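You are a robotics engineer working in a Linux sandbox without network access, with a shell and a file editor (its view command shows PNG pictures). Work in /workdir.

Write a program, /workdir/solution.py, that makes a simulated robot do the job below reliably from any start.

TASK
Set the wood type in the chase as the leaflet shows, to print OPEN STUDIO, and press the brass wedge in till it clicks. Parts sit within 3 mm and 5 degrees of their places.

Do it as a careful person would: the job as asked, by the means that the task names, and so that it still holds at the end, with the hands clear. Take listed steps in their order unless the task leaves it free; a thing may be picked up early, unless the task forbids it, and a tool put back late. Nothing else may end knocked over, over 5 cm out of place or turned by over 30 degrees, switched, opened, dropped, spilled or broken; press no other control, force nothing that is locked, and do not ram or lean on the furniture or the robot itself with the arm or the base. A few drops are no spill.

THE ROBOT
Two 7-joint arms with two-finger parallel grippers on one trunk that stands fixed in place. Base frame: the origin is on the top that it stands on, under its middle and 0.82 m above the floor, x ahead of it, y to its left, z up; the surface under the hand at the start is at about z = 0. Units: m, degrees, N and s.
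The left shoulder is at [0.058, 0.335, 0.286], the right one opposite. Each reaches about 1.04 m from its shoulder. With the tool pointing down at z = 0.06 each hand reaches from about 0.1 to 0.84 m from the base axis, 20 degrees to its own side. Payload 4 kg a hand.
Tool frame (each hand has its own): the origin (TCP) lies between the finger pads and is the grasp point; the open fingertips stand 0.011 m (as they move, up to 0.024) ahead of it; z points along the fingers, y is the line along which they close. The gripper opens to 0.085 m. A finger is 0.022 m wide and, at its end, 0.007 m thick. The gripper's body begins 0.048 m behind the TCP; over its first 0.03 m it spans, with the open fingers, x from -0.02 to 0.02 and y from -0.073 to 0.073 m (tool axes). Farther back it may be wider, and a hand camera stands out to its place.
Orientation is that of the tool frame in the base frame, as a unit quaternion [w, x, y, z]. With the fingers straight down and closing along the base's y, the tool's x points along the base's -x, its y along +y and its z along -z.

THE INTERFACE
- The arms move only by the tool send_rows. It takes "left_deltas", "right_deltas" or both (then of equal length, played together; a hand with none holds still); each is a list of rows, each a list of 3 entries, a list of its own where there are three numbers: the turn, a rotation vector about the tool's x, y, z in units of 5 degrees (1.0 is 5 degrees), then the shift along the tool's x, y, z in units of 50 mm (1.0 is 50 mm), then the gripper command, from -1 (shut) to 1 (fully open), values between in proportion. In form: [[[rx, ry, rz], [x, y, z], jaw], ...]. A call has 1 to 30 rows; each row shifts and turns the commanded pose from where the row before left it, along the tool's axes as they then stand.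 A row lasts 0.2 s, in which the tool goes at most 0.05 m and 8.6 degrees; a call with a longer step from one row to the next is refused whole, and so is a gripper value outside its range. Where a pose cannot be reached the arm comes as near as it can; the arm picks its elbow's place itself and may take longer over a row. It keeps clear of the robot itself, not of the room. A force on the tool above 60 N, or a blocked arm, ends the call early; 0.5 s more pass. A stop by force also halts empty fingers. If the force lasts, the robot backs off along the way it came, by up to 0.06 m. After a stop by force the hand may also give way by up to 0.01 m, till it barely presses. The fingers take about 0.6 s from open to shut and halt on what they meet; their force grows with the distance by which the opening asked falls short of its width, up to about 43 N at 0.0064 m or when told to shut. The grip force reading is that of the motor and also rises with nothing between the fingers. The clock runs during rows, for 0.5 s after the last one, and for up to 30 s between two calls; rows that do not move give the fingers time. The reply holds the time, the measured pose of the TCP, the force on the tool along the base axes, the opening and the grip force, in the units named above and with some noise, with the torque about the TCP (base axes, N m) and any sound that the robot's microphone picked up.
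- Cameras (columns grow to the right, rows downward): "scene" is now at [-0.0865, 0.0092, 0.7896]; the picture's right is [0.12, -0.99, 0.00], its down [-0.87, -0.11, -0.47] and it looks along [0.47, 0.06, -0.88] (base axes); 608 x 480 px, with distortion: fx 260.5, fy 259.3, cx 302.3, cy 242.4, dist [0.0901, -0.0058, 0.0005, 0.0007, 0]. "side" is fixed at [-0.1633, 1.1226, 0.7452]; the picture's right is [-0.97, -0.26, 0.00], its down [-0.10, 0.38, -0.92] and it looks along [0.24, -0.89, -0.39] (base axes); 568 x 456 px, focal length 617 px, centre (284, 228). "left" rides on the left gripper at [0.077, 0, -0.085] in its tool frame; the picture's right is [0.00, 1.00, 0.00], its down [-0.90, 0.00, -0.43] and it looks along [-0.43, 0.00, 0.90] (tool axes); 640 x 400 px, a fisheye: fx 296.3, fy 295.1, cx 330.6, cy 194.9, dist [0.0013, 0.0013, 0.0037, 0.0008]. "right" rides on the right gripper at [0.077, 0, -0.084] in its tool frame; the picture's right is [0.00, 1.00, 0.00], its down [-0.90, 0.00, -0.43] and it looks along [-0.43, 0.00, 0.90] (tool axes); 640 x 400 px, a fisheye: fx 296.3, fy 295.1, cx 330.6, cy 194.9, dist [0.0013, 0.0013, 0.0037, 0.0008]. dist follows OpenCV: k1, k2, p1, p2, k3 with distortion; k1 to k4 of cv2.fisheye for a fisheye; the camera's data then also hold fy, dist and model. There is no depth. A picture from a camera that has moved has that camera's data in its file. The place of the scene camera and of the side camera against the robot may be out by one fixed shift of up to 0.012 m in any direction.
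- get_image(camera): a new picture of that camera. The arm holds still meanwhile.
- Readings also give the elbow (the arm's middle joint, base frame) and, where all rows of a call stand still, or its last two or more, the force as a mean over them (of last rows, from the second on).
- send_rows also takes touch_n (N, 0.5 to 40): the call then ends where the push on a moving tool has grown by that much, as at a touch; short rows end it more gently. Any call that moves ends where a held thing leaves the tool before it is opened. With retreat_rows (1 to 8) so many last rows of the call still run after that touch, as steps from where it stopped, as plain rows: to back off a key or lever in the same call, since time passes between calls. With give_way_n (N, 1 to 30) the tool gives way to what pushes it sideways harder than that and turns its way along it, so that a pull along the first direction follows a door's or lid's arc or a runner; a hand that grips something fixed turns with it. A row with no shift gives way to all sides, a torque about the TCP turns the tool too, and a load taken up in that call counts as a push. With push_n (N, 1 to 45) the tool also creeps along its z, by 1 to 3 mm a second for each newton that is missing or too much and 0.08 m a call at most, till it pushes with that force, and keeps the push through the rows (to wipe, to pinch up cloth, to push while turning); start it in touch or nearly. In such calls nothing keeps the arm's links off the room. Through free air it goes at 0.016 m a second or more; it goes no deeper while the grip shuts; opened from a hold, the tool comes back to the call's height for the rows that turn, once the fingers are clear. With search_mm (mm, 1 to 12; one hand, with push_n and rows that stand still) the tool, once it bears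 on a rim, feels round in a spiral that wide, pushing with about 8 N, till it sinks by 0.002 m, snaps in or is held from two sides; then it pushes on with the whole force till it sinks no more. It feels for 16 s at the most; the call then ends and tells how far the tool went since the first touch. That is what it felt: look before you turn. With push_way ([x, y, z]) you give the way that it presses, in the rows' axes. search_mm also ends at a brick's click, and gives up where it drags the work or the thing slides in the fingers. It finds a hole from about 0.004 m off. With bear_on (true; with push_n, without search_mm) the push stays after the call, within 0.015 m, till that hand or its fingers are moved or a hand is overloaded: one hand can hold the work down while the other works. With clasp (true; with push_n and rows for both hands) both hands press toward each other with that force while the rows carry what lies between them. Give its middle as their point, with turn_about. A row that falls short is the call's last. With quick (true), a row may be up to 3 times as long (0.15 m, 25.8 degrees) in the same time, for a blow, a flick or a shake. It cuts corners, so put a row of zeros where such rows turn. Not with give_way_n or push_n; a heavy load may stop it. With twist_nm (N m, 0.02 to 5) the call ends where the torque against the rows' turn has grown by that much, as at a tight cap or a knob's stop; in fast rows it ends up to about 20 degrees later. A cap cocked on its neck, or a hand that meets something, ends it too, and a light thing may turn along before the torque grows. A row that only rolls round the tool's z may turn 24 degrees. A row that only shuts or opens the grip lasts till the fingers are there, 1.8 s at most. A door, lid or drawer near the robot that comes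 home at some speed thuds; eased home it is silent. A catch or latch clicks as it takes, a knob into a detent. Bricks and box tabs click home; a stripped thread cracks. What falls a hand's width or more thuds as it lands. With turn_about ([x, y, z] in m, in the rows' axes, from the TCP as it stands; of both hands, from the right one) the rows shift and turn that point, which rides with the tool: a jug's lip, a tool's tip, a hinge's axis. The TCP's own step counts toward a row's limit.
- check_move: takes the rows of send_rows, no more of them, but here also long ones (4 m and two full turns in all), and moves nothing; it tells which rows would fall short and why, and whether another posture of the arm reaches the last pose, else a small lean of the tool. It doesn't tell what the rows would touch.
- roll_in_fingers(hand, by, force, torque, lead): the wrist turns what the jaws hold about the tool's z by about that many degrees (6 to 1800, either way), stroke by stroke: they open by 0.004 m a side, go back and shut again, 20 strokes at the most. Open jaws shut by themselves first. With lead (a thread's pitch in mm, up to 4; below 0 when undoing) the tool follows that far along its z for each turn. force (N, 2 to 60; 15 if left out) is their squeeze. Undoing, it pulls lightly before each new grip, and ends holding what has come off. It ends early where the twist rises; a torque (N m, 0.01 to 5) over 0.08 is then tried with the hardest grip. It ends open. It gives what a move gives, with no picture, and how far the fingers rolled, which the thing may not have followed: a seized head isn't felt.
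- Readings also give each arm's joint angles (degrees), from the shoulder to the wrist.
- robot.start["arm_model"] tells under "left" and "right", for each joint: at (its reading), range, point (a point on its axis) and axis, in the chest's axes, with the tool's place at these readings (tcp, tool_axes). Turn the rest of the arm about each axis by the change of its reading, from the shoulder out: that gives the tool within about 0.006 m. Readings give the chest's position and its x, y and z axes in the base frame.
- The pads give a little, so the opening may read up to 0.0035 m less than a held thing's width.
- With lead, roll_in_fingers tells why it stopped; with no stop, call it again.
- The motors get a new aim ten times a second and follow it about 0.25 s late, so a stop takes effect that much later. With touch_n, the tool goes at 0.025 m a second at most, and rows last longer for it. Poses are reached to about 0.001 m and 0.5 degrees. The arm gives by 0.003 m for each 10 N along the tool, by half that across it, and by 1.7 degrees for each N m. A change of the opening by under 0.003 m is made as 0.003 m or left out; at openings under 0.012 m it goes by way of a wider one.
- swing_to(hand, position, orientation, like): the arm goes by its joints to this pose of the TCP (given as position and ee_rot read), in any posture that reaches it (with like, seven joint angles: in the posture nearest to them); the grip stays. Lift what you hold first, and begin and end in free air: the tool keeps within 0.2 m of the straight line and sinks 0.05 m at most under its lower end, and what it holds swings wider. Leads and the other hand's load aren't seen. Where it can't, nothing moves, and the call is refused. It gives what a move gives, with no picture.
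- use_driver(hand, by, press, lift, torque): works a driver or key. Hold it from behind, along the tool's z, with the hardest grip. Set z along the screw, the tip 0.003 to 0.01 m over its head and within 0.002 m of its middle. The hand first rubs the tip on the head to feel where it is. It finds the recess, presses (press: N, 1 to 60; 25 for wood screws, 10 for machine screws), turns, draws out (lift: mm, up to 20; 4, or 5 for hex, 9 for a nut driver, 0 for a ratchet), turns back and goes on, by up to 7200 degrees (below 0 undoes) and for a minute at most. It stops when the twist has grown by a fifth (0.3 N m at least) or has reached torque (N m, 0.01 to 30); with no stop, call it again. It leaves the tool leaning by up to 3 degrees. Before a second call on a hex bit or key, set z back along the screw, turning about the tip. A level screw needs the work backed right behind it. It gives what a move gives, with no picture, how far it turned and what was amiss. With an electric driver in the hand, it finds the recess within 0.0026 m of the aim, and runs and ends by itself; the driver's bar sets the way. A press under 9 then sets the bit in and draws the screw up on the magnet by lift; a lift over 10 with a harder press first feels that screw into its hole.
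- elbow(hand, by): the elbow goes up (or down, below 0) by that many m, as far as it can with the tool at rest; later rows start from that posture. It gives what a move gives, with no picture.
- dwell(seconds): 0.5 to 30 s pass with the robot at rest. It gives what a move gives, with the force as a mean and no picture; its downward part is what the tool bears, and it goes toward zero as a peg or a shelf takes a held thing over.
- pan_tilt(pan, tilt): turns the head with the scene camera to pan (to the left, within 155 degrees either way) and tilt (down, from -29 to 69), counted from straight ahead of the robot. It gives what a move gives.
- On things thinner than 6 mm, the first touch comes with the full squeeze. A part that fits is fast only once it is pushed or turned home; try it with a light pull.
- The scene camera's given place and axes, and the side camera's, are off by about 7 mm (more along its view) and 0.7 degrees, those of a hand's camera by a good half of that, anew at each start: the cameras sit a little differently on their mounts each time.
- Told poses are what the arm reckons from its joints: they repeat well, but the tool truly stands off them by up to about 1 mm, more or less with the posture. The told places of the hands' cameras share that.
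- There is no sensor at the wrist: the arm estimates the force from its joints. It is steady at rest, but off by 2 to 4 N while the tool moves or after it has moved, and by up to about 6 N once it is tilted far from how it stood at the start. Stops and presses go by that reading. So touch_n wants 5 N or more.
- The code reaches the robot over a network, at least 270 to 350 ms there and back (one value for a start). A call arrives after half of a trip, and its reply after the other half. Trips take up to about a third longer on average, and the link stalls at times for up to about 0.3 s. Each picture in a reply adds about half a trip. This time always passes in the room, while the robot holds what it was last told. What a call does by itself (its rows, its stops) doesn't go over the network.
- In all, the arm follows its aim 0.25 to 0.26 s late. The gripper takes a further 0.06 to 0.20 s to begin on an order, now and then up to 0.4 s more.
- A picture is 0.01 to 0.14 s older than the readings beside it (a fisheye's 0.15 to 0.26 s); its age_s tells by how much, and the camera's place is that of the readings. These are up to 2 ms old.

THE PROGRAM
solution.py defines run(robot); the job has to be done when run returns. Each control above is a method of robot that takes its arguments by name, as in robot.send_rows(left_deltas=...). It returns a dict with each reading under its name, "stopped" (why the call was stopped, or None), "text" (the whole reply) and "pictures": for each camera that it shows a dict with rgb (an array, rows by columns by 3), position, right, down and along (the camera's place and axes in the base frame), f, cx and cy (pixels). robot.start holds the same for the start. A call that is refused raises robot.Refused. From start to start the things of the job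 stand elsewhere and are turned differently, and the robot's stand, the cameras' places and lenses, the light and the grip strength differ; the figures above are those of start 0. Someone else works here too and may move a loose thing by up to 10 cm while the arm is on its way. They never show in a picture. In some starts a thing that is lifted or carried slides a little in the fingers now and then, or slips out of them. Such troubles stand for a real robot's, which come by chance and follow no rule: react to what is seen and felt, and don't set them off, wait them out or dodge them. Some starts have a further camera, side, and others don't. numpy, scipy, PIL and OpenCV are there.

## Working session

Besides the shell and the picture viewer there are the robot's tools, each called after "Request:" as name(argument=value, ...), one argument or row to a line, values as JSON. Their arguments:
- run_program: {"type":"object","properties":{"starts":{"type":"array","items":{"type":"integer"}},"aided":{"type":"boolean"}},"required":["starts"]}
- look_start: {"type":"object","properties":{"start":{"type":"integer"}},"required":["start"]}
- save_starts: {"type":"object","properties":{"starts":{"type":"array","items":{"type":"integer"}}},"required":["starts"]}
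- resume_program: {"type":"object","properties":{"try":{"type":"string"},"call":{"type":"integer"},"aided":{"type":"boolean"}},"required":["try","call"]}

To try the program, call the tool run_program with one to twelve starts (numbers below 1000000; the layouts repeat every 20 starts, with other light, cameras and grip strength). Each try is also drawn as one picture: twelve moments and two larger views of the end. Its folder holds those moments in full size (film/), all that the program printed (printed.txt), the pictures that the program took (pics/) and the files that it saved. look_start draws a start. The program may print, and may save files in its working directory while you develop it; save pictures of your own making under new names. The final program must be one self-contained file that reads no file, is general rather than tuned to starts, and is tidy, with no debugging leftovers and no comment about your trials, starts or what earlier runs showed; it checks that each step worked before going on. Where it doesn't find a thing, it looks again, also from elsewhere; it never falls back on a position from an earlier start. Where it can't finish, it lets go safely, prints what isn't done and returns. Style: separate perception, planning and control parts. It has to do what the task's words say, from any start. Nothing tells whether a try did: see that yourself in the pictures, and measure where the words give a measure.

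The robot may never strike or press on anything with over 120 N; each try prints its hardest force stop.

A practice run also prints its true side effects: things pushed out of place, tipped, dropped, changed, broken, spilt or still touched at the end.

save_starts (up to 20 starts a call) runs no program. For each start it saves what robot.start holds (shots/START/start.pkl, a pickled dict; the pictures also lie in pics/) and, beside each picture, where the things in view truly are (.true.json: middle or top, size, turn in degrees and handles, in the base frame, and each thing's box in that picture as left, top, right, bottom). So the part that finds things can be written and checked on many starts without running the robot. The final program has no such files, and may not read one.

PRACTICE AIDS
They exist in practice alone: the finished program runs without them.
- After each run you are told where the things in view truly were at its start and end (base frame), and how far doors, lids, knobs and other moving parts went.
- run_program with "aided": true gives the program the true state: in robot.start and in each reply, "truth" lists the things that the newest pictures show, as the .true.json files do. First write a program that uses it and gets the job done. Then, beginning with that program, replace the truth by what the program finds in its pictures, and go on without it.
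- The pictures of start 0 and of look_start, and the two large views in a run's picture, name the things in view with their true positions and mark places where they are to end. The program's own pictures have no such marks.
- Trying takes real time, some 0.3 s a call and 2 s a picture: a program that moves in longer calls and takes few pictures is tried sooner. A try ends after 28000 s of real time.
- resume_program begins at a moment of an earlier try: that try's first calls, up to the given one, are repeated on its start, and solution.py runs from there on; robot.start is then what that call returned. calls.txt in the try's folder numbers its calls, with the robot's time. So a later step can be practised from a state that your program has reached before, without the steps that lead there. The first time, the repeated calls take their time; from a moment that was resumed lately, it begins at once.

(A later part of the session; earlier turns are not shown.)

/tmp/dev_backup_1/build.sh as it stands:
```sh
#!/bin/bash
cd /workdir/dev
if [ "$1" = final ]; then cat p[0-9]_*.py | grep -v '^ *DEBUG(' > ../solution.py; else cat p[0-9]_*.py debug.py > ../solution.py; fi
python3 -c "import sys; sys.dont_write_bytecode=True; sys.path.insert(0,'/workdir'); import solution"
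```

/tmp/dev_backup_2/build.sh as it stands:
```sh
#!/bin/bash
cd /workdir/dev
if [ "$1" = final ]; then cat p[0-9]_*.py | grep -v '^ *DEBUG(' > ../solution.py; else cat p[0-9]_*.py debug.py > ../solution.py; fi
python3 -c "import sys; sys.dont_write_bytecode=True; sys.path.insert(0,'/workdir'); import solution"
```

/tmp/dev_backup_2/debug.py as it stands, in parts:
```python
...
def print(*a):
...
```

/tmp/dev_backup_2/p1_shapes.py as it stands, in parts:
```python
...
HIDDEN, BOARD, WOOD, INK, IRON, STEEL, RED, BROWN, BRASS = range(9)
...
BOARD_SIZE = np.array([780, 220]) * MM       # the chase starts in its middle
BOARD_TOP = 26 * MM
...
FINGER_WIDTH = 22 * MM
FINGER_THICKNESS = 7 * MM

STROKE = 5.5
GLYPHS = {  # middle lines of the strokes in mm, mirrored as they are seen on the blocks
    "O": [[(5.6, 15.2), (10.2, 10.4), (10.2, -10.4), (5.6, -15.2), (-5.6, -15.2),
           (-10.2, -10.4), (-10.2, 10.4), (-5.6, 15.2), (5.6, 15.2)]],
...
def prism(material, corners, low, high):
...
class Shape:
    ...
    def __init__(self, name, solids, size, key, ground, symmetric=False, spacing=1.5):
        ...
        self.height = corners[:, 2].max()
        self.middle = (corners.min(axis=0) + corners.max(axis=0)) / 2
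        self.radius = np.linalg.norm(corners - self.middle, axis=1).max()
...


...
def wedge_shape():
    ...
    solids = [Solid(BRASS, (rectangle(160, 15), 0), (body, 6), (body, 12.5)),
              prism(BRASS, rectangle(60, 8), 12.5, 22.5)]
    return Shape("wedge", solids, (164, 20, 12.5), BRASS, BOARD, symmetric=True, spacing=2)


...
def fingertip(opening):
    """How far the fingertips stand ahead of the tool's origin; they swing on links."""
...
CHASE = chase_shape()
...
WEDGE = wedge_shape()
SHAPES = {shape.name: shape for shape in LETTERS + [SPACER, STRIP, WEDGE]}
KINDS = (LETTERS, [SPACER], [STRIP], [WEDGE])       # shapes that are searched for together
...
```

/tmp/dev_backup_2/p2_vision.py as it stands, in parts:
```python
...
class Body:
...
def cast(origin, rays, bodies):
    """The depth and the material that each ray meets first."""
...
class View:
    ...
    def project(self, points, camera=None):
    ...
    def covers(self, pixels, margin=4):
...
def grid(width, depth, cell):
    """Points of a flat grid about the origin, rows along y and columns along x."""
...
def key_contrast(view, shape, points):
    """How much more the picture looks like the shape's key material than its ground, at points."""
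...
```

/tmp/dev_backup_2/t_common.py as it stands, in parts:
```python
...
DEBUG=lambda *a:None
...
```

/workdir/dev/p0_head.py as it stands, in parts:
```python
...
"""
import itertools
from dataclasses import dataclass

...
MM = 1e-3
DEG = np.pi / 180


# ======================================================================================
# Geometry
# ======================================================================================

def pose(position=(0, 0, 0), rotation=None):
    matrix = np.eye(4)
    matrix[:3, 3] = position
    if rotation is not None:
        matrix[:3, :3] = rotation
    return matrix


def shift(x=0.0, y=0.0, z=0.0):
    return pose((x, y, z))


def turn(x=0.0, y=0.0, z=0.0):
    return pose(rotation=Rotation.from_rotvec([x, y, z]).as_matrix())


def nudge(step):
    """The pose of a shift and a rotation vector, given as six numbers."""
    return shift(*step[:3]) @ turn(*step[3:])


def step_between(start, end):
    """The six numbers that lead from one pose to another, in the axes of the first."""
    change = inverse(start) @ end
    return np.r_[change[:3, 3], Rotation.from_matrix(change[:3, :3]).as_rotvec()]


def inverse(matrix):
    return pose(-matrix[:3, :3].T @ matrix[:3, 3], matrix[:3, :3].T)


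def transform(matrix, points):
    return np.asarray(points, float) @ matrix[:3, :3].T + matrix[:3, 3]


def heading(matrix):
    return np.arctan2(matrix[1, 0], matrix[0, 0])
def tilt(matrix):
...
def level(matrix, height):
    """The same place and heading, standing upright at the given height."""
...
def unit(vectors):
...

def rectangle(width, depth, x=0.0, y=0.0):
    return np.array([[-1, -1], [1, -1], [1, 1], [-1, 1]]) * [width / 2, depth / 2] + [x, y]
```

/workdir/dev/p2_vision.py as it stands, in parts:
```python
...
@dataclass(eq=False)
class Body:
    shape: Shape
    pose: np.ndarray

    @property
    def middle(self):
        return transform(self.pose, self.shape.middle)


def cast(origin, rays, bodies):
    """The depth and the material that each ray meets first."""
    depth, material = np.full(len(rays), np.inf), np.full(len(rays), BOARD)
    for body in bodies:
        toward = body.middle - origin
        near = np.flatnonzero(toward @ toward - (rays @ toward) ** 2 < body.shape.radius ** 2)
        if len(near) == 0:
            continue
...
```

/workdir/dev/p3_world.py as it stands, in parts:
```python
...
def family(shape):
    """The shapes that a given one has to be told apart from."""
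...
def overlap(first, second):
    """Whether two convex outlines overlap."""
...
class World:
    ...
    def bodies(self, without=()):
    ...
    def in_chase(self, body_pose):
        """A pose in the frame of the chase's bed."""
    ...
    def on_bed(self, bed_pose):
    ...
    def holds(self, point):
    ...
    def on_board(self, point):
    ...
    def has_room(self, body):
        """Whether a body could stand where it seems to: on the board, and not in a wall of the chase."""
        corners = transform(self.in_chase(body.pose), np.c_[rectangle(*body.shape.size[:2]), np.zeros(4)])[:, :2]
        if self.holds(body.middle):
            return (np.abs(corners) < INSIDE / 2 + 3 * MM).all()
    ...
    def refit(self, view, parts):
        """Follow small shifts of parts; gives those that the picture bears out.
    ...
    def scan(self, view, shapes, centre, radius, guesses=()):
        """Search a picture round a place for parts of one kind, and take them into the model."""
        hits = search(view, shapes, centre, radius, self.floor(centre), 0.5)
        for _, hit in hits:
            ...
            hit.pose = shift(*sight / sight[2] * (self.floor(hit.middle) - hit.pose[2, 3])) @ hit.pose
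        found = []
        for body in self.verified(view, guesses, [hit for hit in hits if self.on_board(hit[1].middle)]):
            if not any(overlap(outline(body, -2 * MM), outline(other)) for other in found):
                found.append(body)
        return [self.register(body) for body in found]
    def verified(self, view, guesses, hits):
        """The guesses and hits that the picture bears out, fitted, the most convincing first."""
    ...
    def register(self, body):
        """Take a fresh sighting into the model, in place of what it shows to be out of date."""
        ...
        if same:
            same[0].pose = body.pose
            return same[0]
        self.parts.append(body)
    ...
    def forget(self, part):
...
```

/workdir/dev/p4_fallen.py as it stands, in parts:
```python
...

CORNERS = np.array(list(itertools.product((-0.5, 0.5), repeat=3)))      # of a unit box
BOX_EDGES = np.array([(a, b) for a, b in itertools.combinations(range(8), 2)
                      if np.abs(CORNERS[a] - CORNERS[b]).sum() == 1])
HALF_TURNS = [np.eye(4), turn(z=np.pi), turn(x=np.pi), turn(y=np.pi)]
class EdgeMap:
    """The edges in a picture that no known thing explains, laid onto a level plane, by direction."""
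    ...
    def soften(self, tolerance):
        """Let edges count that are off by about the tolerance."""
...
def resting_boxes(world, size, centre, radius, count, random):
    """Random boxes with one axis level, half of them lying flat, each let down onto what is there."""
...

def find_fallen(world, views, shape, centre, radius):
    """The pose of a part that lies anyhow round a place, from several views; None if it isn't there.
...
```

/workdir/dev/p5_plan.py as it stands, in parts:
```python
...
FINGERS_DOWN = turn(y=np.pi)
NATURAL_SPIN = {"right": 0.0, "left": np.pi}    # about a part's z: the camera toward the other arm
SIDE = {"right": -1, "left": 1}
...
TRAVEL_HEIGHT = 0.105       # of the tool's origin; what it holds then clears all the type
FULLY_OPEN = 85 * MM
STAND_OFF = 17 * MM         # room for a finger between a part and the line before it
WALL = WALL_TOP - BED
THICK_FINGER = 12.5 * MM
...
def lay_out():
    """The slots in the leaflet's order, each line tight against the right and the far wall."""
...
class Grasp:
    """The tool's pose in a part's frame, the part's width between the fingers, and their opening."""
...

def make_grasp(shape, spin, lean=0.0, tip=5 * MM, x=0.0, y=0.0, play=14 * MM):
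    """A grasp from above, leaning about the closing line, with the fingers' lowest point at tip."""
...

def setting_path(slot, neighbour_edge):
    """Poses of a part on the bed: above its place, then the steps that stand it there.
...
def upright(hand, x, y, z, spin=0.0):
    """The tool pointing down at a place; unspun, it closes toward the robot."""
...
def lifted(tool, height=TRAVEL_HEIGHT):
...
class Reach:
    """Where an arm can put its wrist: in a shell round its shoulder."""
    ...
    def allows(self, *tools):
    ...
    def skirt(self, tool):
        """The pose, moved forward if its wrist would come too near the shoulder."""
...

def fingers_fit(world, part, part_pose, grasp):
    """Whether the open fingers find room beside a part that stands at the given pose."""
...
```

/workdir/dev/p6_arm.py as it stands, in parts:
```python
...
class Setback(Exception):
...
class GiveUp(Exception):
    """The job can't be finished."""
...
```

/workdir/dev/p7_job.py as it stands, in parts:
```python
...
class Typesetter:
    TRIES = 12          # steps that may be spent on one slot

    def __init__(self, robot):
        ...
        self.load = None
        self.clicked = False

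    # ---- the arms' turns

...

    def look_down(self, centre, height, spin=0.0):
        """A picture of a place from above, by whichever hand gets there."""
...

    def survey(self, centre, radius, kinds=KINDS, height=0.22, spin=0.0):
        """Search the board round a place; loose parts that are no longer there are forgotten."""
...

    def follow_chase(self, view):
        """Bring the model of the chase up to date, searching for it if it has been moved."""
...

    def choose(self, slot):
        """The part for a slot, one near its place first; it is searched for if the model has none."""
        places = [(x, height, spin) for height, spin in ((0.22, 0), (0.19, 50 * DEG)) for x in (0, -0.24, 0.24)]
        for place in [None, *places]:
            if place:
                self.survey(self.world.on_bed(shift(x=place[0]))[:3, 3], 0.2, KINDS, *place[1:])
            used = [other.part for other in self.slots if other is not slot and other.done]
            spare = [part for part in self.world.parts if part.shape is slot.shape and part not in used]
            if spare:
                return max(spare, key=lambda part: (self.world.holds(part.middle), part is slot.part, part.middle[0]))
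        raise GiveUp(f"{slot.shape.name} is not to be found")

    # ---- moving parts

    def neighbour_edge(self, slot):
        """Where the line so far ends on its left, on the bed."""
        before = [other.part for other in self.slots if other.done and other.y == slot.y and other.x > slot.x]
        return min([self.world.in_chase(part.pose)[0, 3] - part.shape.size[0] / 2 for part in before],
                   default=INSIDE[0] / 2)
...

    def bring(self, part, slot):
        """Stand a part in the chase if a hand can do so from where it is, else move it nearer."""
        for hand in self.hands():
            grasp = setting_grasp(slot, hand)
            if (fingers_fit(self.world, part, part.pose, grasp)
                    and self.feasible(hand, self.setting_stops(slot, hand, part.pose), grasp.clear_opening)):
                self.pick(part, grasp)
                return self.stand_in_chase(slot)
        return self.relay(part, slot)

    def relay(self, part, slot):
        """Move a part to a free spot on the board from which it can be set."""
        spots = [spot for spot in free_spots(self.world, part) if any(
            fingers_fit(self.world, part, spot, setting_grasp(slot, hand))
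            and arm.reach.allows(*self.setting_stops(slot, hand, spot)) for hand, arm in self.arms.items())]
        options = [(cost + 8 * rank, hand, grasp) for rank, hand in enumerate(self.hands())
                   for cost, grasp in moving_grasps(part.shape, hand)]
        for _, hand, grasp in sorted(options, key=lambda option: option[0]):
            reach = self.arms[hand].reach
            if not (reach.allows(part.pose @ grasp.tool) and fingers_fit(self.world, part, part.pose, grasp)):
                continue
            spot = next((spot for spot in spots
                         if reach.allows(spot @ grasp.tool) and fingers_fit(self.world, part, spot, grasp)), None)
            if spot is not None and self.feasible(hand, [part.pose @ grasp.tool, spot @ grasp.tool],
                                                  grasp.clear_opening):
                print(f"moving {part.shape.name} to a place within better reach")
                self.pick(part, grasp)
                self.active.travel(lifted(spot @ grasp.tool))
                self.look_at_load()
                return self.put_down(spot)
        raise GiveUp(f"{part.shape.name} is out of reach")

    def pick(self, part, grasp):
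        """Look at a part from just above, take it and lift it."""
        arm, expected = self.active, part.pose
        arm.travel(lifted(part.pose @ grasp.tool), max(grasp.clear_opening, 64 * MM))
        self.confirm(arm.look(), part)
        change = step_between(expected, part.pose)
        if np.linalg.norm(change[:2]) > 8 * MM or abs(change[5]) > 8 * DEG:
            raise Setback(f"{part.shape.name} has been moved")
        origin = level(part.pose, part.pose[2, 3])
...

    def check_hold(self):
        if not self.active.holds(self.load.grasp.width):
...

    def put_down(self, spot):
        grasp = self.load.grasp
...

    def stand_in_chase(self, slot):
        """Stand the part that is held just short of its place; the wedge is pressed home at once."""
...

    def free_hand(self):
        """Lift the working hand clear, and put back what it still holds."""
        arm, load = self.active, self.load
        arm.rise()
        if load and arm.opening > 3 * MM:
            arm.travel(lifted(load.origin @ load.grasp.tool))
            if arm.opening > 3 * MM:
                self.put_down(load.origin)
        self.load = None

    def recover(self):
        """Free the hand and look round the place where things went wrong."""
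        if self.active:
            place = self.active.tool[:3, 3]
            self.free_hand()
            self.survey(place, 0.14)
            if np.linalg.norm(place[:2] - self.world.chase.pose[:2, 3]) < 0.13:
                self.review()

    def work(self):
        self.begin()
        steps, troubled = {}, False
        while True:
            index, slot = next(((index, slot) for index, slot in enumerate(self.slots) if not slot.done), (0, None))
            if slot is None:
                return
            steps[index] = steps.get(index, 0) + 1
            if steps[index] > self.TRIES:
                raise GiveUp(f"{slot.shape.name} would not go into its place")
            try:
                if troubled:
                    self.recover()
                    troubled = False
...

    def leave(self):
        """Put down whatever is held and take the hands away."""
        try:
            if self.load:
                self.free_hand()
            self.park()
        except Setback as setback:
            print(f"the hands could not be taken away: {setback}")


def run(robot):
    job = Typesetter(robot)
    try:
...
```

```bash
cd /workdir/dev; python3 - <<'EOF'
import re
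def sub(f,a,b,n=1):
    s=open(f).read(); assert s.count(a)>=1,(f,a); open(f,'w').write(s.replace(a,b) if n==0 else s.replace(a,b,n))

# ---- head / shapes / vision
sub('p0_head.py','import itertools\n','import functools\nimport itertools\n')
sub('p0_head.py','''def rectangle(width''','''def hull(points):
    """The convex outline of points as seen from above."""
    return cv2.convexHull(np.float32(points[:, :2]))[:, 0]


def rectangle(width''')
sub('p0_head.py','DEG = np.pi / 180\n','DEG = np.pi / 180\nCORNERS = np.array(list(itertools.product((-0.5, 0.5), repeat=3)))      # of a unit box\n')
sub('p1_shapes.py','''        self.middle = (''','''        self.extent = np.r_[self.size[:2], self.height]
        self.middle = (''')
sub('p2_vision.py','''class Body:
    shape: Shape
    pose: np.ndarray

    @property
    def middle(self):
        return transform(self.pose, self.shape.middle)
''','''class Body:
    """A shape at a pose; a fallen one doesn't stand upright on the board or on the chase's bed."""
    shape: Shape
    pose: np.ndarray
    fallen: bool = False

    @property
    def middle(self):
        return transform(self.pose, self.shape.middle)

    def corners(self, margin=0.0):
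        return transform(self.pose, (CORNERS + [0, 0, 0.5]) * (self.shape.extent + [2 * margin, 2 * margin, 0]))

    def outline(self, margin=0.0):
        return hull(self.corners(margin))
''')

# ---- world
s=open('p3_world.py').read()
s=re.sub(r'def outline\(body, margin=0.0\):.*?\n\n\n','',s,count=1,flags=re.S)
s=re.sub(r'outline\((\w+), ([^()]*)\)',r'\1.outline(\2)',s); s=re.sub(r'(?<!\.)outline\((\w+)\)',r'\1.outline()',s)
open('p3_world.py','w').write(s)
sub('p3_world.py','''        corners = transform(self.in_chase(body.pose), np.c_[rectangle(*body.shape.size[:2]), np.zeros(4)])[:, :2]
''','''        corners = Body(body.shape, self.in_chase(body.pose)).outline()
''')
sub('p3_world.py','''        found = []
        for body in self.verified(view, guesses, [hit for hit in hits if self.on_board(hit[1].middle)]):
            if not any(overlap(body.outline(-2 * MM), other.outline()) for other in found):
''','''        found, plain = [], [part for part in self.parts if shapes[0].key == INK and part.shape.key != INK]
        for body in self.verified(view, guesses, [hit for hit in hits if self.on_board(hit[1].middle)]):
            if not any(overlap(body.outline(-3 * MM), other.outline()) for other in found + plain):
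''')
sub('p3_world.py','''        """Search a picture round a place for parts of one kind, and take them into the model."""
''','''        """Search a picture round a place for upright parts of one kind, and take them into the model.

        The edges of spacing wood and brass can pass for a letter, so none is believed to be there.
        """
''')
sub('p3_world.py','''            same[0].pose = body.pose
''','''            same[0].pose, same[0].fallen = body.pose, False
''')

# ---- fallen
s=open('p4_fallen.py').read()
s=s.replace('''CORNERS = np.array(list(itertools.product((-0.5, 0.5), repeat=3)))      # of a unit box
''','')
s=s[:s.index('def find_fallen')]+'''def find_box(world, views, size, centre, radius):
    """The pose of a box of a given size that lies anyhow round a place, or None.

    Many resting boxes are tried against the edges in all views; the best are shaken till they fit.
    """
    random = np.random.default_rng(0)
    maps = [EdgeMap(view, centre, world.bodies()) for view in views]
    turning_radii = np.sqrt(size @ size - size ** 2) / 2

    def agreement(centres, axes):
        batches = [slice(first, first + 5000) for first in range(0, len(centres), 5000)]
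        return np.concatenate([np.mean([edges.agreement(size, centres[batch], axes[batch]) for edges in maps], axis=0)
                               for batch in batches])

    centres, axes = resting_boxes(world, size, centre, radius, int(5e4 + 4e7 * radius ** 2), random)
    for kept, tolerance, shakes in ((4000, 2.2 * MM, 14), (600, 1.4 * MM, 40), (60, 0.6 * MM, 150)):
        for edges in maps:
            edges.soften(tolerance)
        scores = agreement(centres, axes)
        best = np.argsort(-scores)[:kept]
        centres, axes, scores = centres[best], axes[best], scores[best]
        for _ in range(shakes):
            steps = random.normal(size=(kept, 6)) * tolerance * random.random((kept, 1))
            moved, turned = centres + steps[:, :3], axes @ Rotation.from_rotvec(steps[:, 3:] / turning_radii).as_matrix()
            trial = agreement(moved, turned)
            better = trial > scores
            centres[better], axes[better], scores[better] = moved[better], turned[better], trial[better]
    best = np.argmax(scores)
    DEBUG("box", len(views), np.round(centres[best] * 1e3, 1), np.round(scores[best], 2))
    return pose(centres[best], Rotation.from_matrix(axes[best]).as_matrix()) if scores[best] > 0.48 else None


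def find_fallen(world, views, shape, centre, radius):
    """A part of a shape that the model lacks, however it lies; None if the views show none.

    Upright letters that turn up on the way are taken into the model.
    """
    for _ in range(4):
        box = find_box(world, views, shape.size, centre, radius)
        if box is None:
            return None
        ways_up = [Body(shape, box @ flip @ shift(z=-shape.size[2] / 2), fallen=True) for flip in HALF_TURNS]
        ways_up.sort(key=lambda body: tilt(body.pose))
        standing = recognise(world, views, ways_up[0])
        if standing is None:
            DEBUG("relief", [(round(tilt(b.pose) / DEG), round(sum(relief_shows(v, b, world.bodies()) for v in views))) for b in ways_up])
            return max(ways_up, key=lambda body: sum(relief_shows(view, body, world.bodies()) for view in views))
        if standing.shape is shape:
            return standing
    return None


def recognise(world, views, body):
    """The upright part that stands where a body seems to lie flat on the floor, or None."""
    floor = world.floor(body.middle)
    if tilt(body.pose) < 15 * DEG and abs(body.pose[2, 3] - floor) < 4 * MM:
        for view in views:
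            guess = Body(body.shape, level(body.pose, floor))
            for part in world.scan(view, family(body.shape), body.middle, 8 * MM, [guess]):
                return part
    return None


def relief_shows(view, body, others):
    """Above 0 as far as a picture shows the body's relief where it would be, below as far as it doesn't."""
    points = (grid(0.07, 0.07, MM) + body.middle).reshape(-1, 3)
    rays = unit(points - view.eye)
    depth, material = cast(view.eye, rays, [body])
    free = (depth <= cast(view.eye, rays, [*others, *view.screens])[0]) & view.covers(view.project(points))
    height = transform(inverse(body.pose), view.eye + rays * np.minimum(depth, 1)[:, None])[:, 2] - body.shape.size[2]
    relief = free & np.isfinite(depth) & (height > 0.1 * MM)
    ground = free & (material == body.shape.ground)
    face = ground & (np.abs(height) < 0.1 * MM) & np.isfinite(depth)
    if not (relief.any() and ground.any()):
        return 0.0
    contrast = key_contrast(view, body.shape, points[None])[0]
    contrast -= np.median(contrast[face if face.sum() > 15 else ground])
    return np.clip(contrast[relief] - 0.3, -0.3, 0.3).sum()


'''
open('p4_fallen.py','w').write(s)

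# ---- plan
s=open('p5_plan.py').read()
a=s.index('def make_grasp'); b=s.index('def setting_path')
s=s[:a]+'''def make_grasp(extent, spin, lean=0.0, tip=5 * MM, x=0.0, y=0.0, play=14 * MM):
    """A grasp on a box from above, leaning about the closing line, with the fingers' lowest point at tip."""
    width = extent[1] if abs(np.cos(spin)) > 0.5 else extent[0]
    pivot = max(extent[2] - 9 * MM, tip)
    beyond = (pivot - tip - FINGER_WIDTH / 2 * abs(np.sin(lean))) / np.cos(lean)
    tool = (shift(x, y, pivot) @ turn(z=spin) @ FINGERS_DOWN @ turn(y=lean)
            @ shift(z=beyond - fingertip(width)))
    return Grasp(tool, width, width + play)


def setting_grasp(slot, hand):
    """The upright grasp with which a hand can stand a part in the chase; the wedge is held by its tab."""
    if slot.shape is WEDGE:
        return make_grasp(np.array(TAB) * MM, -np.pi / 2, tip=WEDGE.size[2] + 1.5 * MM, y=-4 * MM)
    tip = 5 * MM if slot.room > STAND_OFF + 2 * THICK_FINGER else WALL + 0.8 * MM
    overhang = max(FINGER_WIDTH / 2 + 1.5 * MM - slot.shape.size[0] / 2, 0)
    return make_grasp(slot.shape.extent, NATURAL_SPIN[hand], tip=tip, x=-overhang)


'''+s[b:]
s=s[:s.index('def fingers_fit')]+'''# ======================================================================================
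# Planning: bringing a part to a better place, and standing a fallen one up
# ======================================================================================

ROLLING_LEAN = -38 * DEG        # taken so, a part is rolled a quarter turn by leaning the other way
FINGER_SECTIONS = np.array([(8, 0), (12.5, 12), (20, 24), (32, 36)]) * MM   # thickness, way back from the tip


def obstacles(world, part):
    """Footprint and top of the board, the chase and all parts but the given one."""
    board = np.c_[rectangle(*BOARD_SIZE), np.zeros(4)]
    solids = [transform(world.board, board)] + [transform(world.chase.pose, solid.corners) for solid in CHASE.solids]
    solids += [other.corners() for other in world.parts if other is not part]
    return [(hull(corners), corners[:, 2].max()) for corners in solids]


def finger_boxes(part_pose, grasp):
    """The corners of boxes that enclose the open fingers."""
    thickness, back = np.tile(FINGER_SECTIONS, (2, 1)).T
    side = np.repeat([-1, 1], len(FINGER_SECTIONS))
    middles = np.c_[0 * side, side * (grasp.clear_opening + thickness) / 2, fingertip(grasp.width) - back - 5 * MM]
    sizes = np.c_[0 * side + FINGER_WIDTH + 3 * MM, thickness + 2 * MM, 0 * side + 10 * MM]
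    return transform(part_pose @ grasp.tool, middles[:, None] + CORNERS * sizes[:, None])


def fingers_fit(things, part_pose, grasp):
    """Whether the open fingers find room beside a part at a pose, among the obstacles."""
    boxes = finger_boxes(part_pose, grasp)
    lowest, whole = boxes[..., 2].min(axis=1) - 0.3 * MM, hull(boxes.reshape(-1, 3))
    return lowest.min() > 0 and not any(
        overlap(hull(box), outline) for outline, top in things if lowest.min() < top and overlap(whole, outline)
        for box in boxes[lowest < top])


def attitudes(shape):
    """The 24 poses in which a part lies square on the floor over the origin, the upright one first."""
    turns = sorted(Rotation.create_group("O").as_matrix().round(), key=lambda matrix: -matrix.trace())
    return [pose((0, 0, np.abs(matrix[2]) @ shape.extent / 2), matrix) @ shift(z=-shape.height / 2) for matrix in turns]


def disorder(shape, attitude):
    """0 for a part that stands ready to be set, 1 if it is turned, 2 on its side and 3 face down."""
    if attitude[2, 2] > 0.7:
        return 0 if attitude[0, 0] > 0.7 else 1
    return 2 if attitude[2, 2] > -0.7 else 3


def moving_grasps(shape, attitude):
    """Grasps from above on a part that lies about in an attitude, each with a cost; a firm hold costs least."""
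    extent = np.abs(attitude[:3, :3]) @ shape.extent
    pad = grid(FINGER_WIDTH - 2 * MM, 20 * MM, 2 * MM).reshape(-1, 3)[:, [0, 2, 1]]
    tips = [2.5 * MM if shape is WEDGE or extent[2] < 15 * MM else 4 * MM, WALL + 0.8 * MM, extent[2] - 9 * MM]
    leans = np.array([0, 10, -10, 20, -20, 30, -30, 38, -38]) * DEG
    for spin, lean, tip, aside, play in itertools.product(
            np.arange(4) * np.pi / 2, leans, tips, np.arange(-12, 13, 4) * MM, (14 * MM, 5 * MM)):
        grasp = make_grasp(extent, spin, lean, tip, aside * np.cos(spin), aside * np.sin(spin), play)
        grasp.tool = inverse(attitude) @ grasp.tool
        touch = transform(grasp.tool, pad + [0, 0, fingertip(grasp.width) - 11 * MM]) - [0, 0, shape.size[2] / 2]
        bite = (np.abs(touch) < shape.size / 2).all(axis=1).mean()
        if grasp.width < 60 * MM and bite > 0.1:
            yield 40 * (1 - bite) + (abs(aside) - 3 * play) / MM, grasp


def awkwardness(hand, tool):
    """A cost for how far a hand leans and is spun; infinite where it or its camera would touch the bench."""
    lean, roll = np.arcsin(np.clip(tool[2, :2], -1, 1)) / DEG
    if tool[2, 2] > 0 or lean < -41 or abs(roll) > 36 or abs(lean) + abs(roll) > 58:
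        return np.inf
    spin = np.arccos(np.clip(-SIDE[hand] * tool[0, 1], -1, 1)) / DEG
    return 0.5 * abs(lean) + abs(roll) + 0.07 * spin


def free_places(world, things, shape, attitude):
    """Poses of a part in an attitude on the board with room round them; those near the chase first."""
    xs, ys = np.arange(130, 380, 15) * MM, np.linspace(-75, 75, 9) * MM
    for x, y in sorted(itertools.product([*xs, *-xs], ys), key=lambda at: abs(at[0]) + 0.2 * abs(at[1])):
        body = Body(shape, world.board @ shift(x, y) @ attitude)
        outline = body.outline(10 * MM)
        if world.on_board(body.corners(8 * MM)).all() and not any(
                top > BOARD_TOP + MM and overlap(outline, other) for other, top in things):
            yield body.pose


def relay_plans(world, part, reaches, can_set):
    """Ways to take a part to a better place, the best first, as (hand, grasp, new pose).

    reaches holds the Reach of each hand, the one at work first; can_set tells of an upright
    pose whether the part can be set from there.
    """
    things, lying = obstacles(world, part), attitudes(part.shape)
    present = max(lying, key=lambda attitude: round((part.pose @ inverse(attitude))[2, 2], 3))
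    worst = max(disorder(part.shape, present), 1)

    def workable(hand, part_pose, grasp):
        tool = part_pose @ grasp.tool
        wrist = transform(inverse(world.board), reaches[hand].wrist(tool) + reaches[hand].shoulder)
        return reaches[hand].allows(tool) and wrist[1] < BOARD_SIZE[1] / 2 and fingers_fit(things, part_pose, grasp)

    def leads_on(attitude, place):
        rank = disorder(part.shape, attitude)
        if rank == worst and np.linalg.norm((place - part.pose)[:2, 3]) < 0.06:
            return False
        if rank < 2:
            return rank == 1 or can_set(place)
        extent = np.abs(attitude[:3, :3]) @ part.shape.extent
        for hand, spin in NATURAL_SPIN.items():
            grasp = make_grasp(extent, spin, ROLLING_LEAN)
            grasp.tool = inverse(attitude) @ grasp.tool
            rolled = turn(y=SIDE[hand] * -np.pi / 2) @ attitude
            if disorder(part.shape, rolled) < rank and workable(hand, place, grasp):
                return True
        return False

    @functools.cache
    def goals(index):
        return [place for place in free_places(world, things, part.shape, lying[index]) if leads_on(lying[index], place)]

    options = []
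    for (order, hand), (cost, grasp) in itertools.product(enumerate(reaches), moving_grasps(part.shape, present)):
        cost += 8 * order + awkwardness(hand, part.pose @ grasp.tool)
        for index, attitude in enumerate(lying if np.isfinite(cost) else ()):
            total = cost + 200 * disorder(part.shape, attitude) + awkwardness(hand, world.board @ attitude @ grasp.tool)
            if np.isfinite(total) and disorder(part.shape, attitude) <= worst:
                options.append((total, hand, grasp, index))
    offered = set()
    for _, hand, grasp, index in sorted(options, key=lambda option: option[0]):
        kind = hand, index, tuple(grasp.tool[:3, :3].round(2).ravel())
        if kind not in offered and fingers_fit([], lying[index], grasp) and workable(hand, part.pose, grasp):
            goal = next((goal for goal in goals(index) if workable(hand, goal, grasp)), None)
            if goal is not None:
                offered.add(kind)
                yield hand, grasp, goal


'''
s=s.replace('def disorder(shape, attitude)','def disorder(attitude)').replace('disorder(part.shape, ','disorder(')
open('p5_plan.py','w').write(s)
sub('p1_shapes.py','prism(BRASS, rectangle(60, 8), 12.5, 22.5)]','prism(BRASS, rectangle(*TAB[:2]), 12.5, TAB[2])]')
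sub('p1_shapes.py','FINGER_THICKNESS = 7 * MM\n','')
sub('p1_shapes.py','\nSTROKE = 5.5\n','\nTAB = (60, 8, 22.5)             # length, width and top of the wedge\'s handle, in mm\nSTROKE = 5.5\n')
EOF
python3 - <<'EOF'
import sys; sys.path.insert(0,'/workdir/dev')
from t_common import *
for h in ('right','left'):
    t=upright(h,0,0,0); print(h,t[:3,:3], awkwardness(h,t))
    g=make_grasp(SHAPES['O'].extent,NATURAL_SPIN[h],ROLLING_LEAN); print('camera side in part frame',g.tool[:3,0], 'rolled z', (turn(y=SIDE[h]*-np.pi/2))[:3,:3]@g.tool[:3,0])
EOF
```

```text
right [[-0.  1.  0.]
 [ 1.  0. -0.]
 [-0.  0. -1.]] 3.508354649267438e-15
camera side in part frame [-0.79  0.   -0.62] rolled z [-0.62  0.    0.79]
left [[-0. -1.  0.]
 [-1.  0.  0.]
 [-0.  0. -1.]] 3.508354649267438e-15
camera side in part frame [ 0.79 -0.   -0.62] rolled z [ 0.62 -0.    0.79]
```

```bash
cd /workdir/dev; python3 - <<'EOF'
import re
def sub(f,a,b,n=1):
    s=open(f).read(); assert s.count(a)>=1,(f,a); open(f,'w').write(s.replace(a,b) if n==0 else s.replace(a,b,n))
def cut(f,a,b,new):
    s=open(f).read(); i=s.index(a); j=s.index(b,i); open(f,'w').write(s[:i]+new+s[j:])
P='p5_plan.py'
cut(P,'def disorder','def moving_grasps','''def disorder(shape, attitude):
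    """0 for a part that stands ready to be set, 1 if it is turned, 2 on its side and 3 face down."""
    if attitude[2, 2] > 0.7:
        return 0 if attitude[0, 0] > 0.7 or (shape.symmetric and attitude[0, 0] < -0.7) else 1
    return 2 if attitude[2, 2] > -0.7 else 3


''')
cut(P,'def relay_plans','# ======================================================================================\n# Control' if False else '    things, lying','''def relay_plans(world, part, reaches, can_set):
    """Ways to take a part to a better place, the best first, as (hand, grasp, new pose).

    reaches holds the Reach of each hand, the one at work first; can_set tells of an upright
    pose whether the part can be set from there.
    """
''')
cut(P,'    things, lying','    def workable','''    shape, things, lying = part.shape, obstacles(world, part), attitudes(part.shape)
    present = max(lying, key=lambda attitude: round((part.pose @ inverse(attitude))[2, 2], 3))
    worst = max(disorder(shape, present), 1)

''')
cut(P,'    def leads_on','    offered = set()','''    def leads_on(attitude, place):
        rank = disorder(shape, attitude)
        if rank == worst and np.linalg.norm((place - part.pose)[:2, 3]) < 0.06:
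            return False
        if rank < 2:
            return rank == 1 or can_set(place if attitude[0, 0] > 0 else place @ turn(z=np.pi))
        return any(disorder(shape, turn(y=-SIDE[hand] * np.pi / 2) @ attitude) < rank
                   and workable(hand, place, grasp_lying(shape, attitude, NATURAL_SPIN[hand], ROLLING_LEAN))
                   for hand in reaches)

    @functools.cache
    def goals(index):
        return [place for place in free_places(world, things, shape, lying[index]) if leads_on(lying[index], place)]

    options = []
    for (order, hand), (cost, grasp) in itertools.product(enumerate(reaches), moving_grasps(shape, present)):
        cost += 8 * order + awkwardness(hand, part.pose @ grasp.tool)
        for index, attitude in enumerate(lying):
            if np.isfinite(cost) and disorder(shape, attitude) <= worst:
                total = cost + 200 * disorder(shape, attitude) + awkwardness(hand, world.board @ attitude @ grasp.tool)
                options += [(total, hand, grasp, index)] if np.isfinite(total) else []
''')
cut(P,'def moving_grasps','def awkwardness','''def grasp_lying(shape, attitude, spin, lean, tip=5 * MM, aside=0.0, play=14 * MM):
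    """A grasp from above on a part that lies in an attitude, aside from its middle along the fingers' width."""
    extent = np.abs(attitude[:3, :3]) @ shape.extent
    grasp = make_grasp(extent, spin, lean, tip, aside * np.cos(spin), aside * np.sin(spin), play)
    grasp.tool = inverse(attitude) @ grasp.tool
    return grasp


def moving_grasps(shape, attitude):
    """Grasps for a part that lies about in an attitude, each with a cost; a firm and roomy one costs least."""
    height = np.abs(attitude[2, :3]) @ shape.extent
    tips = {2.5 * MM if shape is WEDGE or height < 15 * MM else 4 * MM, WALL + 0.8 * MM, height - 9 * MM}
    leans = np.array([0, 10, -10, 20, -20, 30, -30, 38, -38]) * DEG
    pad = grid(FINGER_WIDTH - 2 * MM, 20 * MM, 2 * MM).reshape(-1, 3)[:, [0, 2, 1]]
    for spin, lean, tip, aside, play in itertools.product(
            np.arange(4) * np.pi / 2, leans, tips, np.arange(-12, 13, 4) * MM, (14 * MM, 5 * MM)):
        grasp = grasp_lying(shape, attitude, spin, lean, tip, aside, play)
        touch = transform(grasp.tool, pad + [0, 0, fingertip(grasp.width) - 11 * MM]) - [0, 0, shape.size[2] / 2]
        bite = (np.abs(touch) < shape.size / 2).all(axis=1).mean()
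        if grasp.width < 60 * MM and bite > 0.1:
            yield 40 * (1 - bite) + (abs(aside) - 3 * play) / MM, grasp


''')

J='p7_job.py'
sub(J,'TRIES = 12 ','TRIES = 24 ')
sub(J,'''        self.clicked = False

''','''        self.clicked = False

''')
cut(J,'    def look_down','    def survey','''    def look_down(self, centre, height, spin=0.0, aside=0.0):
        """A picture of a place from above, by whichever hand gets there."""
        for hand in self.hands():
            tool = self.arms[hand].reach.skirt(upright(hand, *centre[:2], height, spin) @ shift(0.015, aside))
            if self.feasible(hand, [tool], FULLY_OPEN):
                self.active.travel(tool, FULLY_OPEN)
                return self.active.look()
        return None

''')
sub(J,'''    def follow_chase''','''    def hunt(self, shape, place, near=False):
        """Search round a place for a part that may lie any way up, then from close by; tells whether it is found."""
        rounds = [(0.12, [(0.21, 65 * DEG), (0.23, 0), (0.21, -65 * DEG)])] if not near else []
        rounds += [(0.03, [(0.15, -80 * DEG, -0.08), (0.15, -45 * DEG), (0.15, 45 * DEG), (0.15, 80 * DEG, 0.08)])]
        for radius, stances in rounds:
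            views = [view for view in (self.look_down(place, *stance) for stance in stances) if view]
            if len(views) < 2:
                return False
            self.world.refit(views[1], [part for part in self.world.parts if np.linalg.norm(part.middle - place) < 0.15])
            part = find_fallen(self.world, views, shape, place, radius)
            if part is None or not part.fallen:
                return part is not None
            place = part.middle
        print(f"{shape.name} lies tilted by {tilt(part.pose) / DEG:.0f} degrees")
        self.world.parts.append(part)
        return True

    def follow_chase''')
cut(J,'    def choose','    # ---- moving parts','''    def choose(self, slot):
        """The part for a slot, a fallen or a near one first; the board is searched if the model has none."""
        places = [self.world.on_bed(shift(x))[:3, 3] for x in (0, -0.24, 0.24)]
        searches = [functools.partial(self.survey, place, 0.2, KINDS, height, spin)
                    for height, spin in ((0.22, 0), (0.19, 50 * DEG)) for place in places]
        searches += [functools.partial(self.hunt, slot.shape, self.world.on_bed(shift(x))[:3, 3])
                     for x in (0, -0.17, -0.32, 0.17, 0.32)]
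        while True:
            used = [other.part for other in self.slots if other is not slot and other.done]
            spare = [part for part in self.world.parts if part.shape is slot.shape and part not in used]
            if spare:
                return max(spare, key=lambda part: (part.fallen, self.world.holds(part.middle), part is slot.part,
                                                    part.middle[0]))
            if not searches:
                raise GiveUp(f"{slot.shape.name} is not to be found")
            searches.pop(0)()

''')
cut(J,'    def bring','    def check_hold','''    def bring(self, part, slot):
        """Stand a part in the chase if a hand can do so from where it is, else move it to a better place."""
        things = obstacles(self.world, part)
        for hand in self.hands():
            grasp = setting_grasp(slot, hand)
            if (fingers_fit(things, part.pose, grasp)
                    and self.feasible(hand, self.setting_stops(slot, hand, part.pose), grasp.clear_opening)):
                self.pick(part, grasp)
                return self.stand_in_chase(slot)
        return self.relay(part, slot)

    def relay(self, part, slot):
        """Move a part to a free place on the board, standing it up and turning it as far as may be."""
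        things = obstacles(self.world, part)

        def can_set(place):
            return any(arm.reach.allows(*self.setting_stops(slot, hand, place))
                       and fingers_fit(things, place, setting_grasp(slot, hand)) for hand, arm in self.arms.items())

        plans = relay_plans(self.world, part, {hand: self.arms[hand].reach for hand in self.hands()}, can_set)
        for hand, grasp, goal in itertools.islice(plans, 40):
            DEBUG("plan", hand, awkwardness(hand, part.pose @ grasp.tool), np.round(np.arcsin((part.pose @ grasp.tool)[2, :2]) / DEG), np.round(np.arcsin((goal @ grasp.tool)[2, :2]) / DEG), round(tilt(goal) / DEG), np.round(goal[:3, 3] * 1e3))
            if self.feasible(hand, [part.pose @ grasp.tool, goal @ grasp.tool], grasp.clear_opening):
                print(f"moving {part.shape.name} to a better place")
                self.pick(part, grasp)
                return self.stand_on_board(goal)
        raise GiveUp(f"{part.shape.name} can't be taken up as it lies")

    def pick(self, part, grasp):
        """Look at a part from just above, take it and lift it."""
        arm, origin, extra = self.active, part.pose, FALLEN_HEADROOM * part.fallen
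        arm.travel(lifted(origin @ grasp.tool, TRAVEL_HEIGHT + extra), max(grasp.clear_opening, 64 * MM))
        if not part.fallen:
            self.confirm(arm.look(), part)
            change = step_between(origin, part.pose)
            if np.linalg.norm(change[:2]) > 8 * MM or abs(change[5]) > 8 * DEG:
                raise Setback(f"{part.shape.name} has been moved")
            origin = level(part.pose, part.pose[2, 3])
        tool = origin @ grasp.tool
        arm.move([shift(z=26 * MM + extra) @ tool], step=15 * MM, opening=grasp.clear_opening, rest=1)
        if arm.feel(tool, 5 * MM) > 4 * MM:
            raise Setback(f"the fingers met something beside {part.shape.name}")
        arm.set_opening(0.0)
        self.world.forget(part)
        if not arm.holds(grasp.width):
            arm.set_opening(grasp.clear_opening)
            raise Setback(f"the fingers missed {part.shape.name}")
        self.load = Load(part, grasp, origin)
        arm.rise(max(TRAVEL_HEIGHT, arm.aim[2, 3] + extra) + extra)
        self.check_hold()

''')
cut(J,'    def put_down','    def stand_in_chase','''    def lower_to(self, place):
        """Let the part that is held down onto a place; tells whether it got there."""
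        goal = place @ self.load.grasp.tool
        self.active.move([shift(z=26 * MM + FALLEN_HEADROOM * self.load.part.fallen) @ goal], step=15 * MM)
        return self.active.feel(shift(z=-0.5 * MM) @ goal, 5 * MM) < 9 * MM

    def release(self, opening):
        arm, part = self.active, self.load.part
        part.pose = arm.tool @ inverse(self.load.grasp.tool)
        arm.set_opening(opening)
        self.load = None
        if not part.fallen:
            self.world.register(part)
        arm.rise(arm.aim[2, 3] + 22 * MM + FALLEN_HEADROOM * part.fallen, 8 * MM)

    def stand_on_board(self, place):
        """Put the part that is held down at a place; one that had fallen is looked at afresh."""
        arm, part, grasp = self.active, self.load.part, self.load.grasp
        arm.travel(lifted(place @ grasp.tool, arm.aim[2, 3]))
        if not part.fallen:
            self.look_at_load()
        arrived = self.lower_to(place)
        self.check_hold()
        if not arrived:
            raise Setback(f"{part.shape.name} met something on the board")
        self.release(grasp.clear_opening)
        if part.fallen and not self.hunt(part.shape, part.middle, near=True):
            raise Setback(f"{part.shape.name} is not where it was put")

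''')
sub(J,'''        if slot.shape is WEDGE:
            if self.clicked:''','''        if part.fallen:
            self.relay(part, slot)
        elif slot.shape is WEDGE:
            if self.clicked:''')
cut(J,'    def free_hand','    def work','''    def free_hand(self):
        """Lift the working hand clear and put back what it still holds; tells whether it had lost that."""
        arm, load = self.active, self.load
        arm.rise(TRAVEL_HEIGHT + FALLEN_HEADROOM)
        if load and arm.opening > 3 * MM:
            arm.travel(lifted(load.origin @ load.grasp.tool, arm.aim[2, 3]))
            self.lower_to(load.origin)
        lost = load is not None and arm.opening <= 3 * MM
        if load and not lost:
            self.release(load.grasp.clear_opening)
        self.load = None
        return lost

    def recover(self, slot):
        """Free the hand, look round the place where things went wrong, and account for the slot's part."""
        place = self.active.tool[:3, 3] if self.active else self.world.chase.pose[:3, 3]
        if self.active and self.free_hand():
            print(f"{slot.shape.name} has slipped out of the fingers")
            place = self.active.tool[:3, 3]
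        elif not (slot.part and slot.part.fallen):
            self.survey(place, 0.14)
        self.world.parts = [part for part in self.world.parts if not part.fallen]
        needed = sum(other.shape is slot.shape for other in self.slots)
        if sum(part.shape is slot.shape for part in self.world.parts) < needed and self.hunt(slot.shape, place):
            return
        if np.linalg.norm(place[:2] - self.world.chase.pose[:2, 3]) < 0.13:
            self.review()

''')
sub(J,'self.recover()','self.recover(slot)')
cut(J,'    def leave','def run','''    def leave(self):
        """Put down whatever is held and take the hands away."""
        for _ in range(3):
            try:
                if self.load:
                    self.free_hand()
                return self.park()
            except (Setback, self.robot.Refused) as reason:
                print(f"trouble in taking the hands away: {reason}")


''')
sub(P,"FULLY_OPEN = 85","FALLEN_HEADROOM = 22 * MM   # a fallen part may stand so much taller\nFULLY_OPEN = 85")
EOF
./build.sh; cat > t21.py <<'EOF'
from t_drop import *
st=pickle.load(open(sorted(glob.glob('/workdir/shots/*/start.pkl'))[0],'rb'))
from emu import Emu
R={h:Reach(st['arm_model'][h],np.array(st['chest position'])) for h in ('right','left')}
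cache='/tmp/fallen.pkl'
if not os.path.exists(cache):
    out={}; 
    for run in ['start101','start106','start110','start117']:
        extra=[]
        for f in [f for f in DROPS if run in f]:
            d,views,w=load_drop(f); w.parts+=extra; sh=SHAPES[d['name']]
            box=find_box(w,views,sh.size,d['centre'],0.07)
            if box is None: print('none',f); continue
            ways=sorted([Body(sh,box@fl@shift(z=-sh.size[2]/2),True) for fl in HALF_TURNS],key=lambda b:tilt(b.pose))
            sc=[sum(relief_shows(v,b,w.bodies()) for v in views) for b in ways]
            b=ways[int(np.argmax(sc))]; extra.append(b); out[f]=b.pose
            print(f[-13:],d['name'],[(round(tilt(x.pose)/DEG),round(s)) for x,s in zip(ways,sc)],flush=True)
    pickle.dump(out,open(cache,'wb'))
out=pickle.load(open(cache,'rb'))
class J(Typesetter):
    def __init__(s,w): s.world=w; s.slots=lay_out()
for f,P in out.items():
    d,views,w=load_drop(f); part=Body(SHAPES[d['name']],P,True); j=J(w); slot=next(s for s in j.slots if s.shape is part.shape)
    line=f"{f[-13:-4]} {d['name']} t{tilt(P)/DEG:.0f}: "; t=time.time()
    for k in range(5):
        things=obstacles(w,part)
        can=lambda place: any(R[h].allows(*j.setting_stops(slot,h,place)) and fingers_fit(things,place,setting_grasp(slot,h)) for h in R)
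        p=next(relay_plans(w,part,R,can),None)
        if p is None: line+=' NONE'; break
        h,g,goal=p; a,b=part.pose@g.tool,goal@g.tool
        sp=lambda T: round(np.degrees(np.arctan2(T[1,1],T[0,1])-(0 if h=='right' else np.pi)+np.pi)%360-180)
        line+=f"[{h[0]} w{g.width*1e3:.0f} lean{np.degrees(np.arcsin(a[2,0])):.0f} roll{np.degrees(np.arcsin(a[2,1])):.0f} sp{sp(a)} > lean{np.degrees(np.arcsin(b[2,0])):.0f} sp{sp(b)} t{tilt(goal)/DEG:.0f} x{w.in_chase(goal)[0,3]*1e3:.0f}] "
        part.pose=goal
        if disorder(part.shape,inverse(w.board)@goal)==0: break
    print(line,f"{time.time()-t:.0f}s",flush=True)
EOF
rm -f /tmp/fallen.pkl; python3 t21.py
```

```text
101/drop0.pkl I [(70, 74), (70, 74), (110, 12), (110, 12)]
101/drop1.pkl T [(2, 94), (2, 403), (178, 0), (178, 0)]
101/drop2.pkl wedge [(84, 577), (84, 577), (96, -699), (96, -699)]
101/drop3.pkl U [(27, -654), (27, -613), (153, 0), (153, 0)]
106/drop0.pkl I [(73, 51), (73, 51), (107, 88), (107, 88)]
106/drop1.pkl T [(3, 54), (3, 399), (177, 0), (177, 0)]
106/drop2.pkl S [(42, 459), (42, 459), (138, 3), (138, 3)]
106/drop3.pkl strip [(0, 0), (0, 0), (180, 0), (180, 0)]
106/drop4.pkl spacer [(18, 0), (18, 0), (162, 0), (162, 0)]
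106/drop5.pkl wedge [(11, 784), (11, 784), (169, 0), (169, 0)]
106/drop6.pkl E [(6, 50), (6, 534), (174, 0), (174, 0)]
110/drop0.pkl I [(81, 38), (81, 38), (99, -38), (99, -38)]
110/drop1.pkl U [(19, -576), (19, -540), (161, 0), (161, 0)]
110/drop2.pkl spacer [(2, 0), (2, 0), (178, 0), (178, 0)]
110/drop3.pkl O [(9, -705), (9, -705), (171, 0), (171, 0)]
110/drop4.pkl P [(90, -188), (90, -55), (90, 18), (90, 0)]
110/drop5.pkl E [(21, -683), (21, -561), (159, 0), (159, 0)]
110/drop6.pkl T [(84, 74), (84, 80), (96, 42), (96, 34)]
117/drop0.pkl D [(3, 435), (3, 552), (177, 0), (177, 0)]
117/drop1.pkl S [(2, 496), (2, 496), (178, 0), (178, 0)]
117/drop2.pkl strip [(5, 0), (5, 0), (175, 0), (175, 0)]
117/drop3.pkl T [(41, 310), (41, 107), (139, -3), (139, 0)]
117/drop4.pkl O [(89, 37), (89, 37), (91, 164), (91, 164)]
117/drop5.pkl U [(67, 113), (67, -5), (113, -6), (113, -7)]
117/drop6.pkl E [(3, -797), (3, -762), (177, 0), (177, 0)]
101/drop0 I t70: [l w40 lean-18 roll1 sp3 > lean52 sp1 t0 x-130]  1s
101/drop1 T t2: [r w30 lean2 roll1 sp-90 > lean-0 sp-89 t0 x145]  0s
101/drop2 wedge t84: [r w22 lean-38 roll-6 sp1 > lean52 sp-89 t90 x141] [r w22 lean-0 roll0 sp-89 > lean-0 sp-89 t90 x141] [r w22 lean-0 roll0 sp-89 > lean-0 sp-89 t90 x141] [r w22 lean-0 roll0 sp-89 > lean-0 sp-89 t90 x141] [r w22 lean-0 roll0 sp-89 > lean-0 sp-89 t90 x141]  4s
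101/drop3 U t153: [r w40 lean-11 roll0 sp-2 > lean52 sp1 t90 x141] [r w40 lean-38 roll0 sp1 > lean52 sp-179 t0 x145]  1s
106/drop0 I t107: [r w40 lean-7 roll-1 sp1 > lean10 sp2 t90 x156] [r w40 lean-38 roll0 sp2 > lean52 sp2 t0 x144]  1s
106/drop1 T t3: [r w40 lean-3 roll-0 sp5 > lean-0 sp2 t0 x144]  0s
106/drop2 S t42: [r w30 lean4 roll-2 sp88 > lean-38 sp92 t0 x-146]  0s
106/drop3 strip t0: [r w16 lean-0 roll0 sp2 > lean-0 sp2 t0 x219]  0s
106/drop4 spacer t18: [r w40 lean8 roll1 sp-32 > lean-10 sp2 t0 x-146]  0s
106/drop5 wedge t11: [r w20 lean-2 roll7 sp1 > lean-10 sp2 t0 x219]  0s
106/drop6 E t6: [r w40 lean-6 roll-3 sp1 > lean-0 sp2 t0 x144]  0s
110/drop0 I t81: [r w40 lean1 roll-4 sp-2 > lean10 sp0 t90 x119] [l w40 lean-38 roll0 sp0 > lean52 sp0 t0 x131]  1s
110/drop1 U t161: [r w40 lean1 roll15 sp3 > lean-10 sp0 t180 x146] [r w40 lean-38 roll0 sp0 > lean52 sp0 t90 x143] [r w40 lean-38 roll0 sp0 > lean52 sp0 t0 x-144]  2s
110/drop2 spacer t2: [r w44 lean2 roll0 sp85 > lean-0 sp90 t0 x146]  0s
110/drop3 O t171: [l w40 lean-30 roll2 sp-2 > lean52 sp0 t90 x-141] [l w40 lean-38 roll0 sp0 > lean52 sp0 t0 x146]  2s
110/drop4 P t90: [l w40 lean-38 roll-1 sp-180 > lean52 sp180 t0 x-144]  1s
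110/drop5 E t159: [r w30 lean-17 roll-4 sp80 > lean52 sp0 t90 x143] [r w30 lean-38 roll0 sp0 > lean52 sp-90 t0 x-144]  2s
110/drop6 T t84: [l w40 lean-32 roll-0 sp-16 > lean52 sp0 t0 x146]  1s
117/drop0 D t3: [r w40 lean-3 roll-0 sp0 > lean-0 sp-1 t0 x145]  0s
117/drop1 S t2: [r w40 lean2 roll-0 sp-2 > lean-0 sp-1 t0 x145]  0s
117/drop2 strip t5: [r w16 lean6 roll2 sp-1 > lean10 sp-1 t0 x220]  0s
117/drop3 T t41: [r w30 lean41 roll0 sp-87 > lean-0 sp-91 t0 x145]  0s
117/drop4 O t91: [r w40 lean-1 roll-0 sp-8 > lean-0 sp-1 t90 x141] [r w40 lean-38 roll0 sp-1 > lean52 sp-1 t0 x145]  2s
117/drop5 U t67: [r w40 lean-15 roll1 sp0 > lean52 sp-1 t0 x145]  1s
117/drop6 E t177: [r w30 lean-41 roll-0 sp12 > lean52 sp-1 t90 x141] [r w30 lean-38 roll0 sp-1 > lean52 sp-91 t0 x-145]  2s/workdir/dev/p1_shapes.py:143: RuntimeWarning: invalid value encountered in sqrt
  return 24.4 * MM - link + np.sqrt(link ** 2 - (opening / 2 - 6 * MM) ** 2)
```

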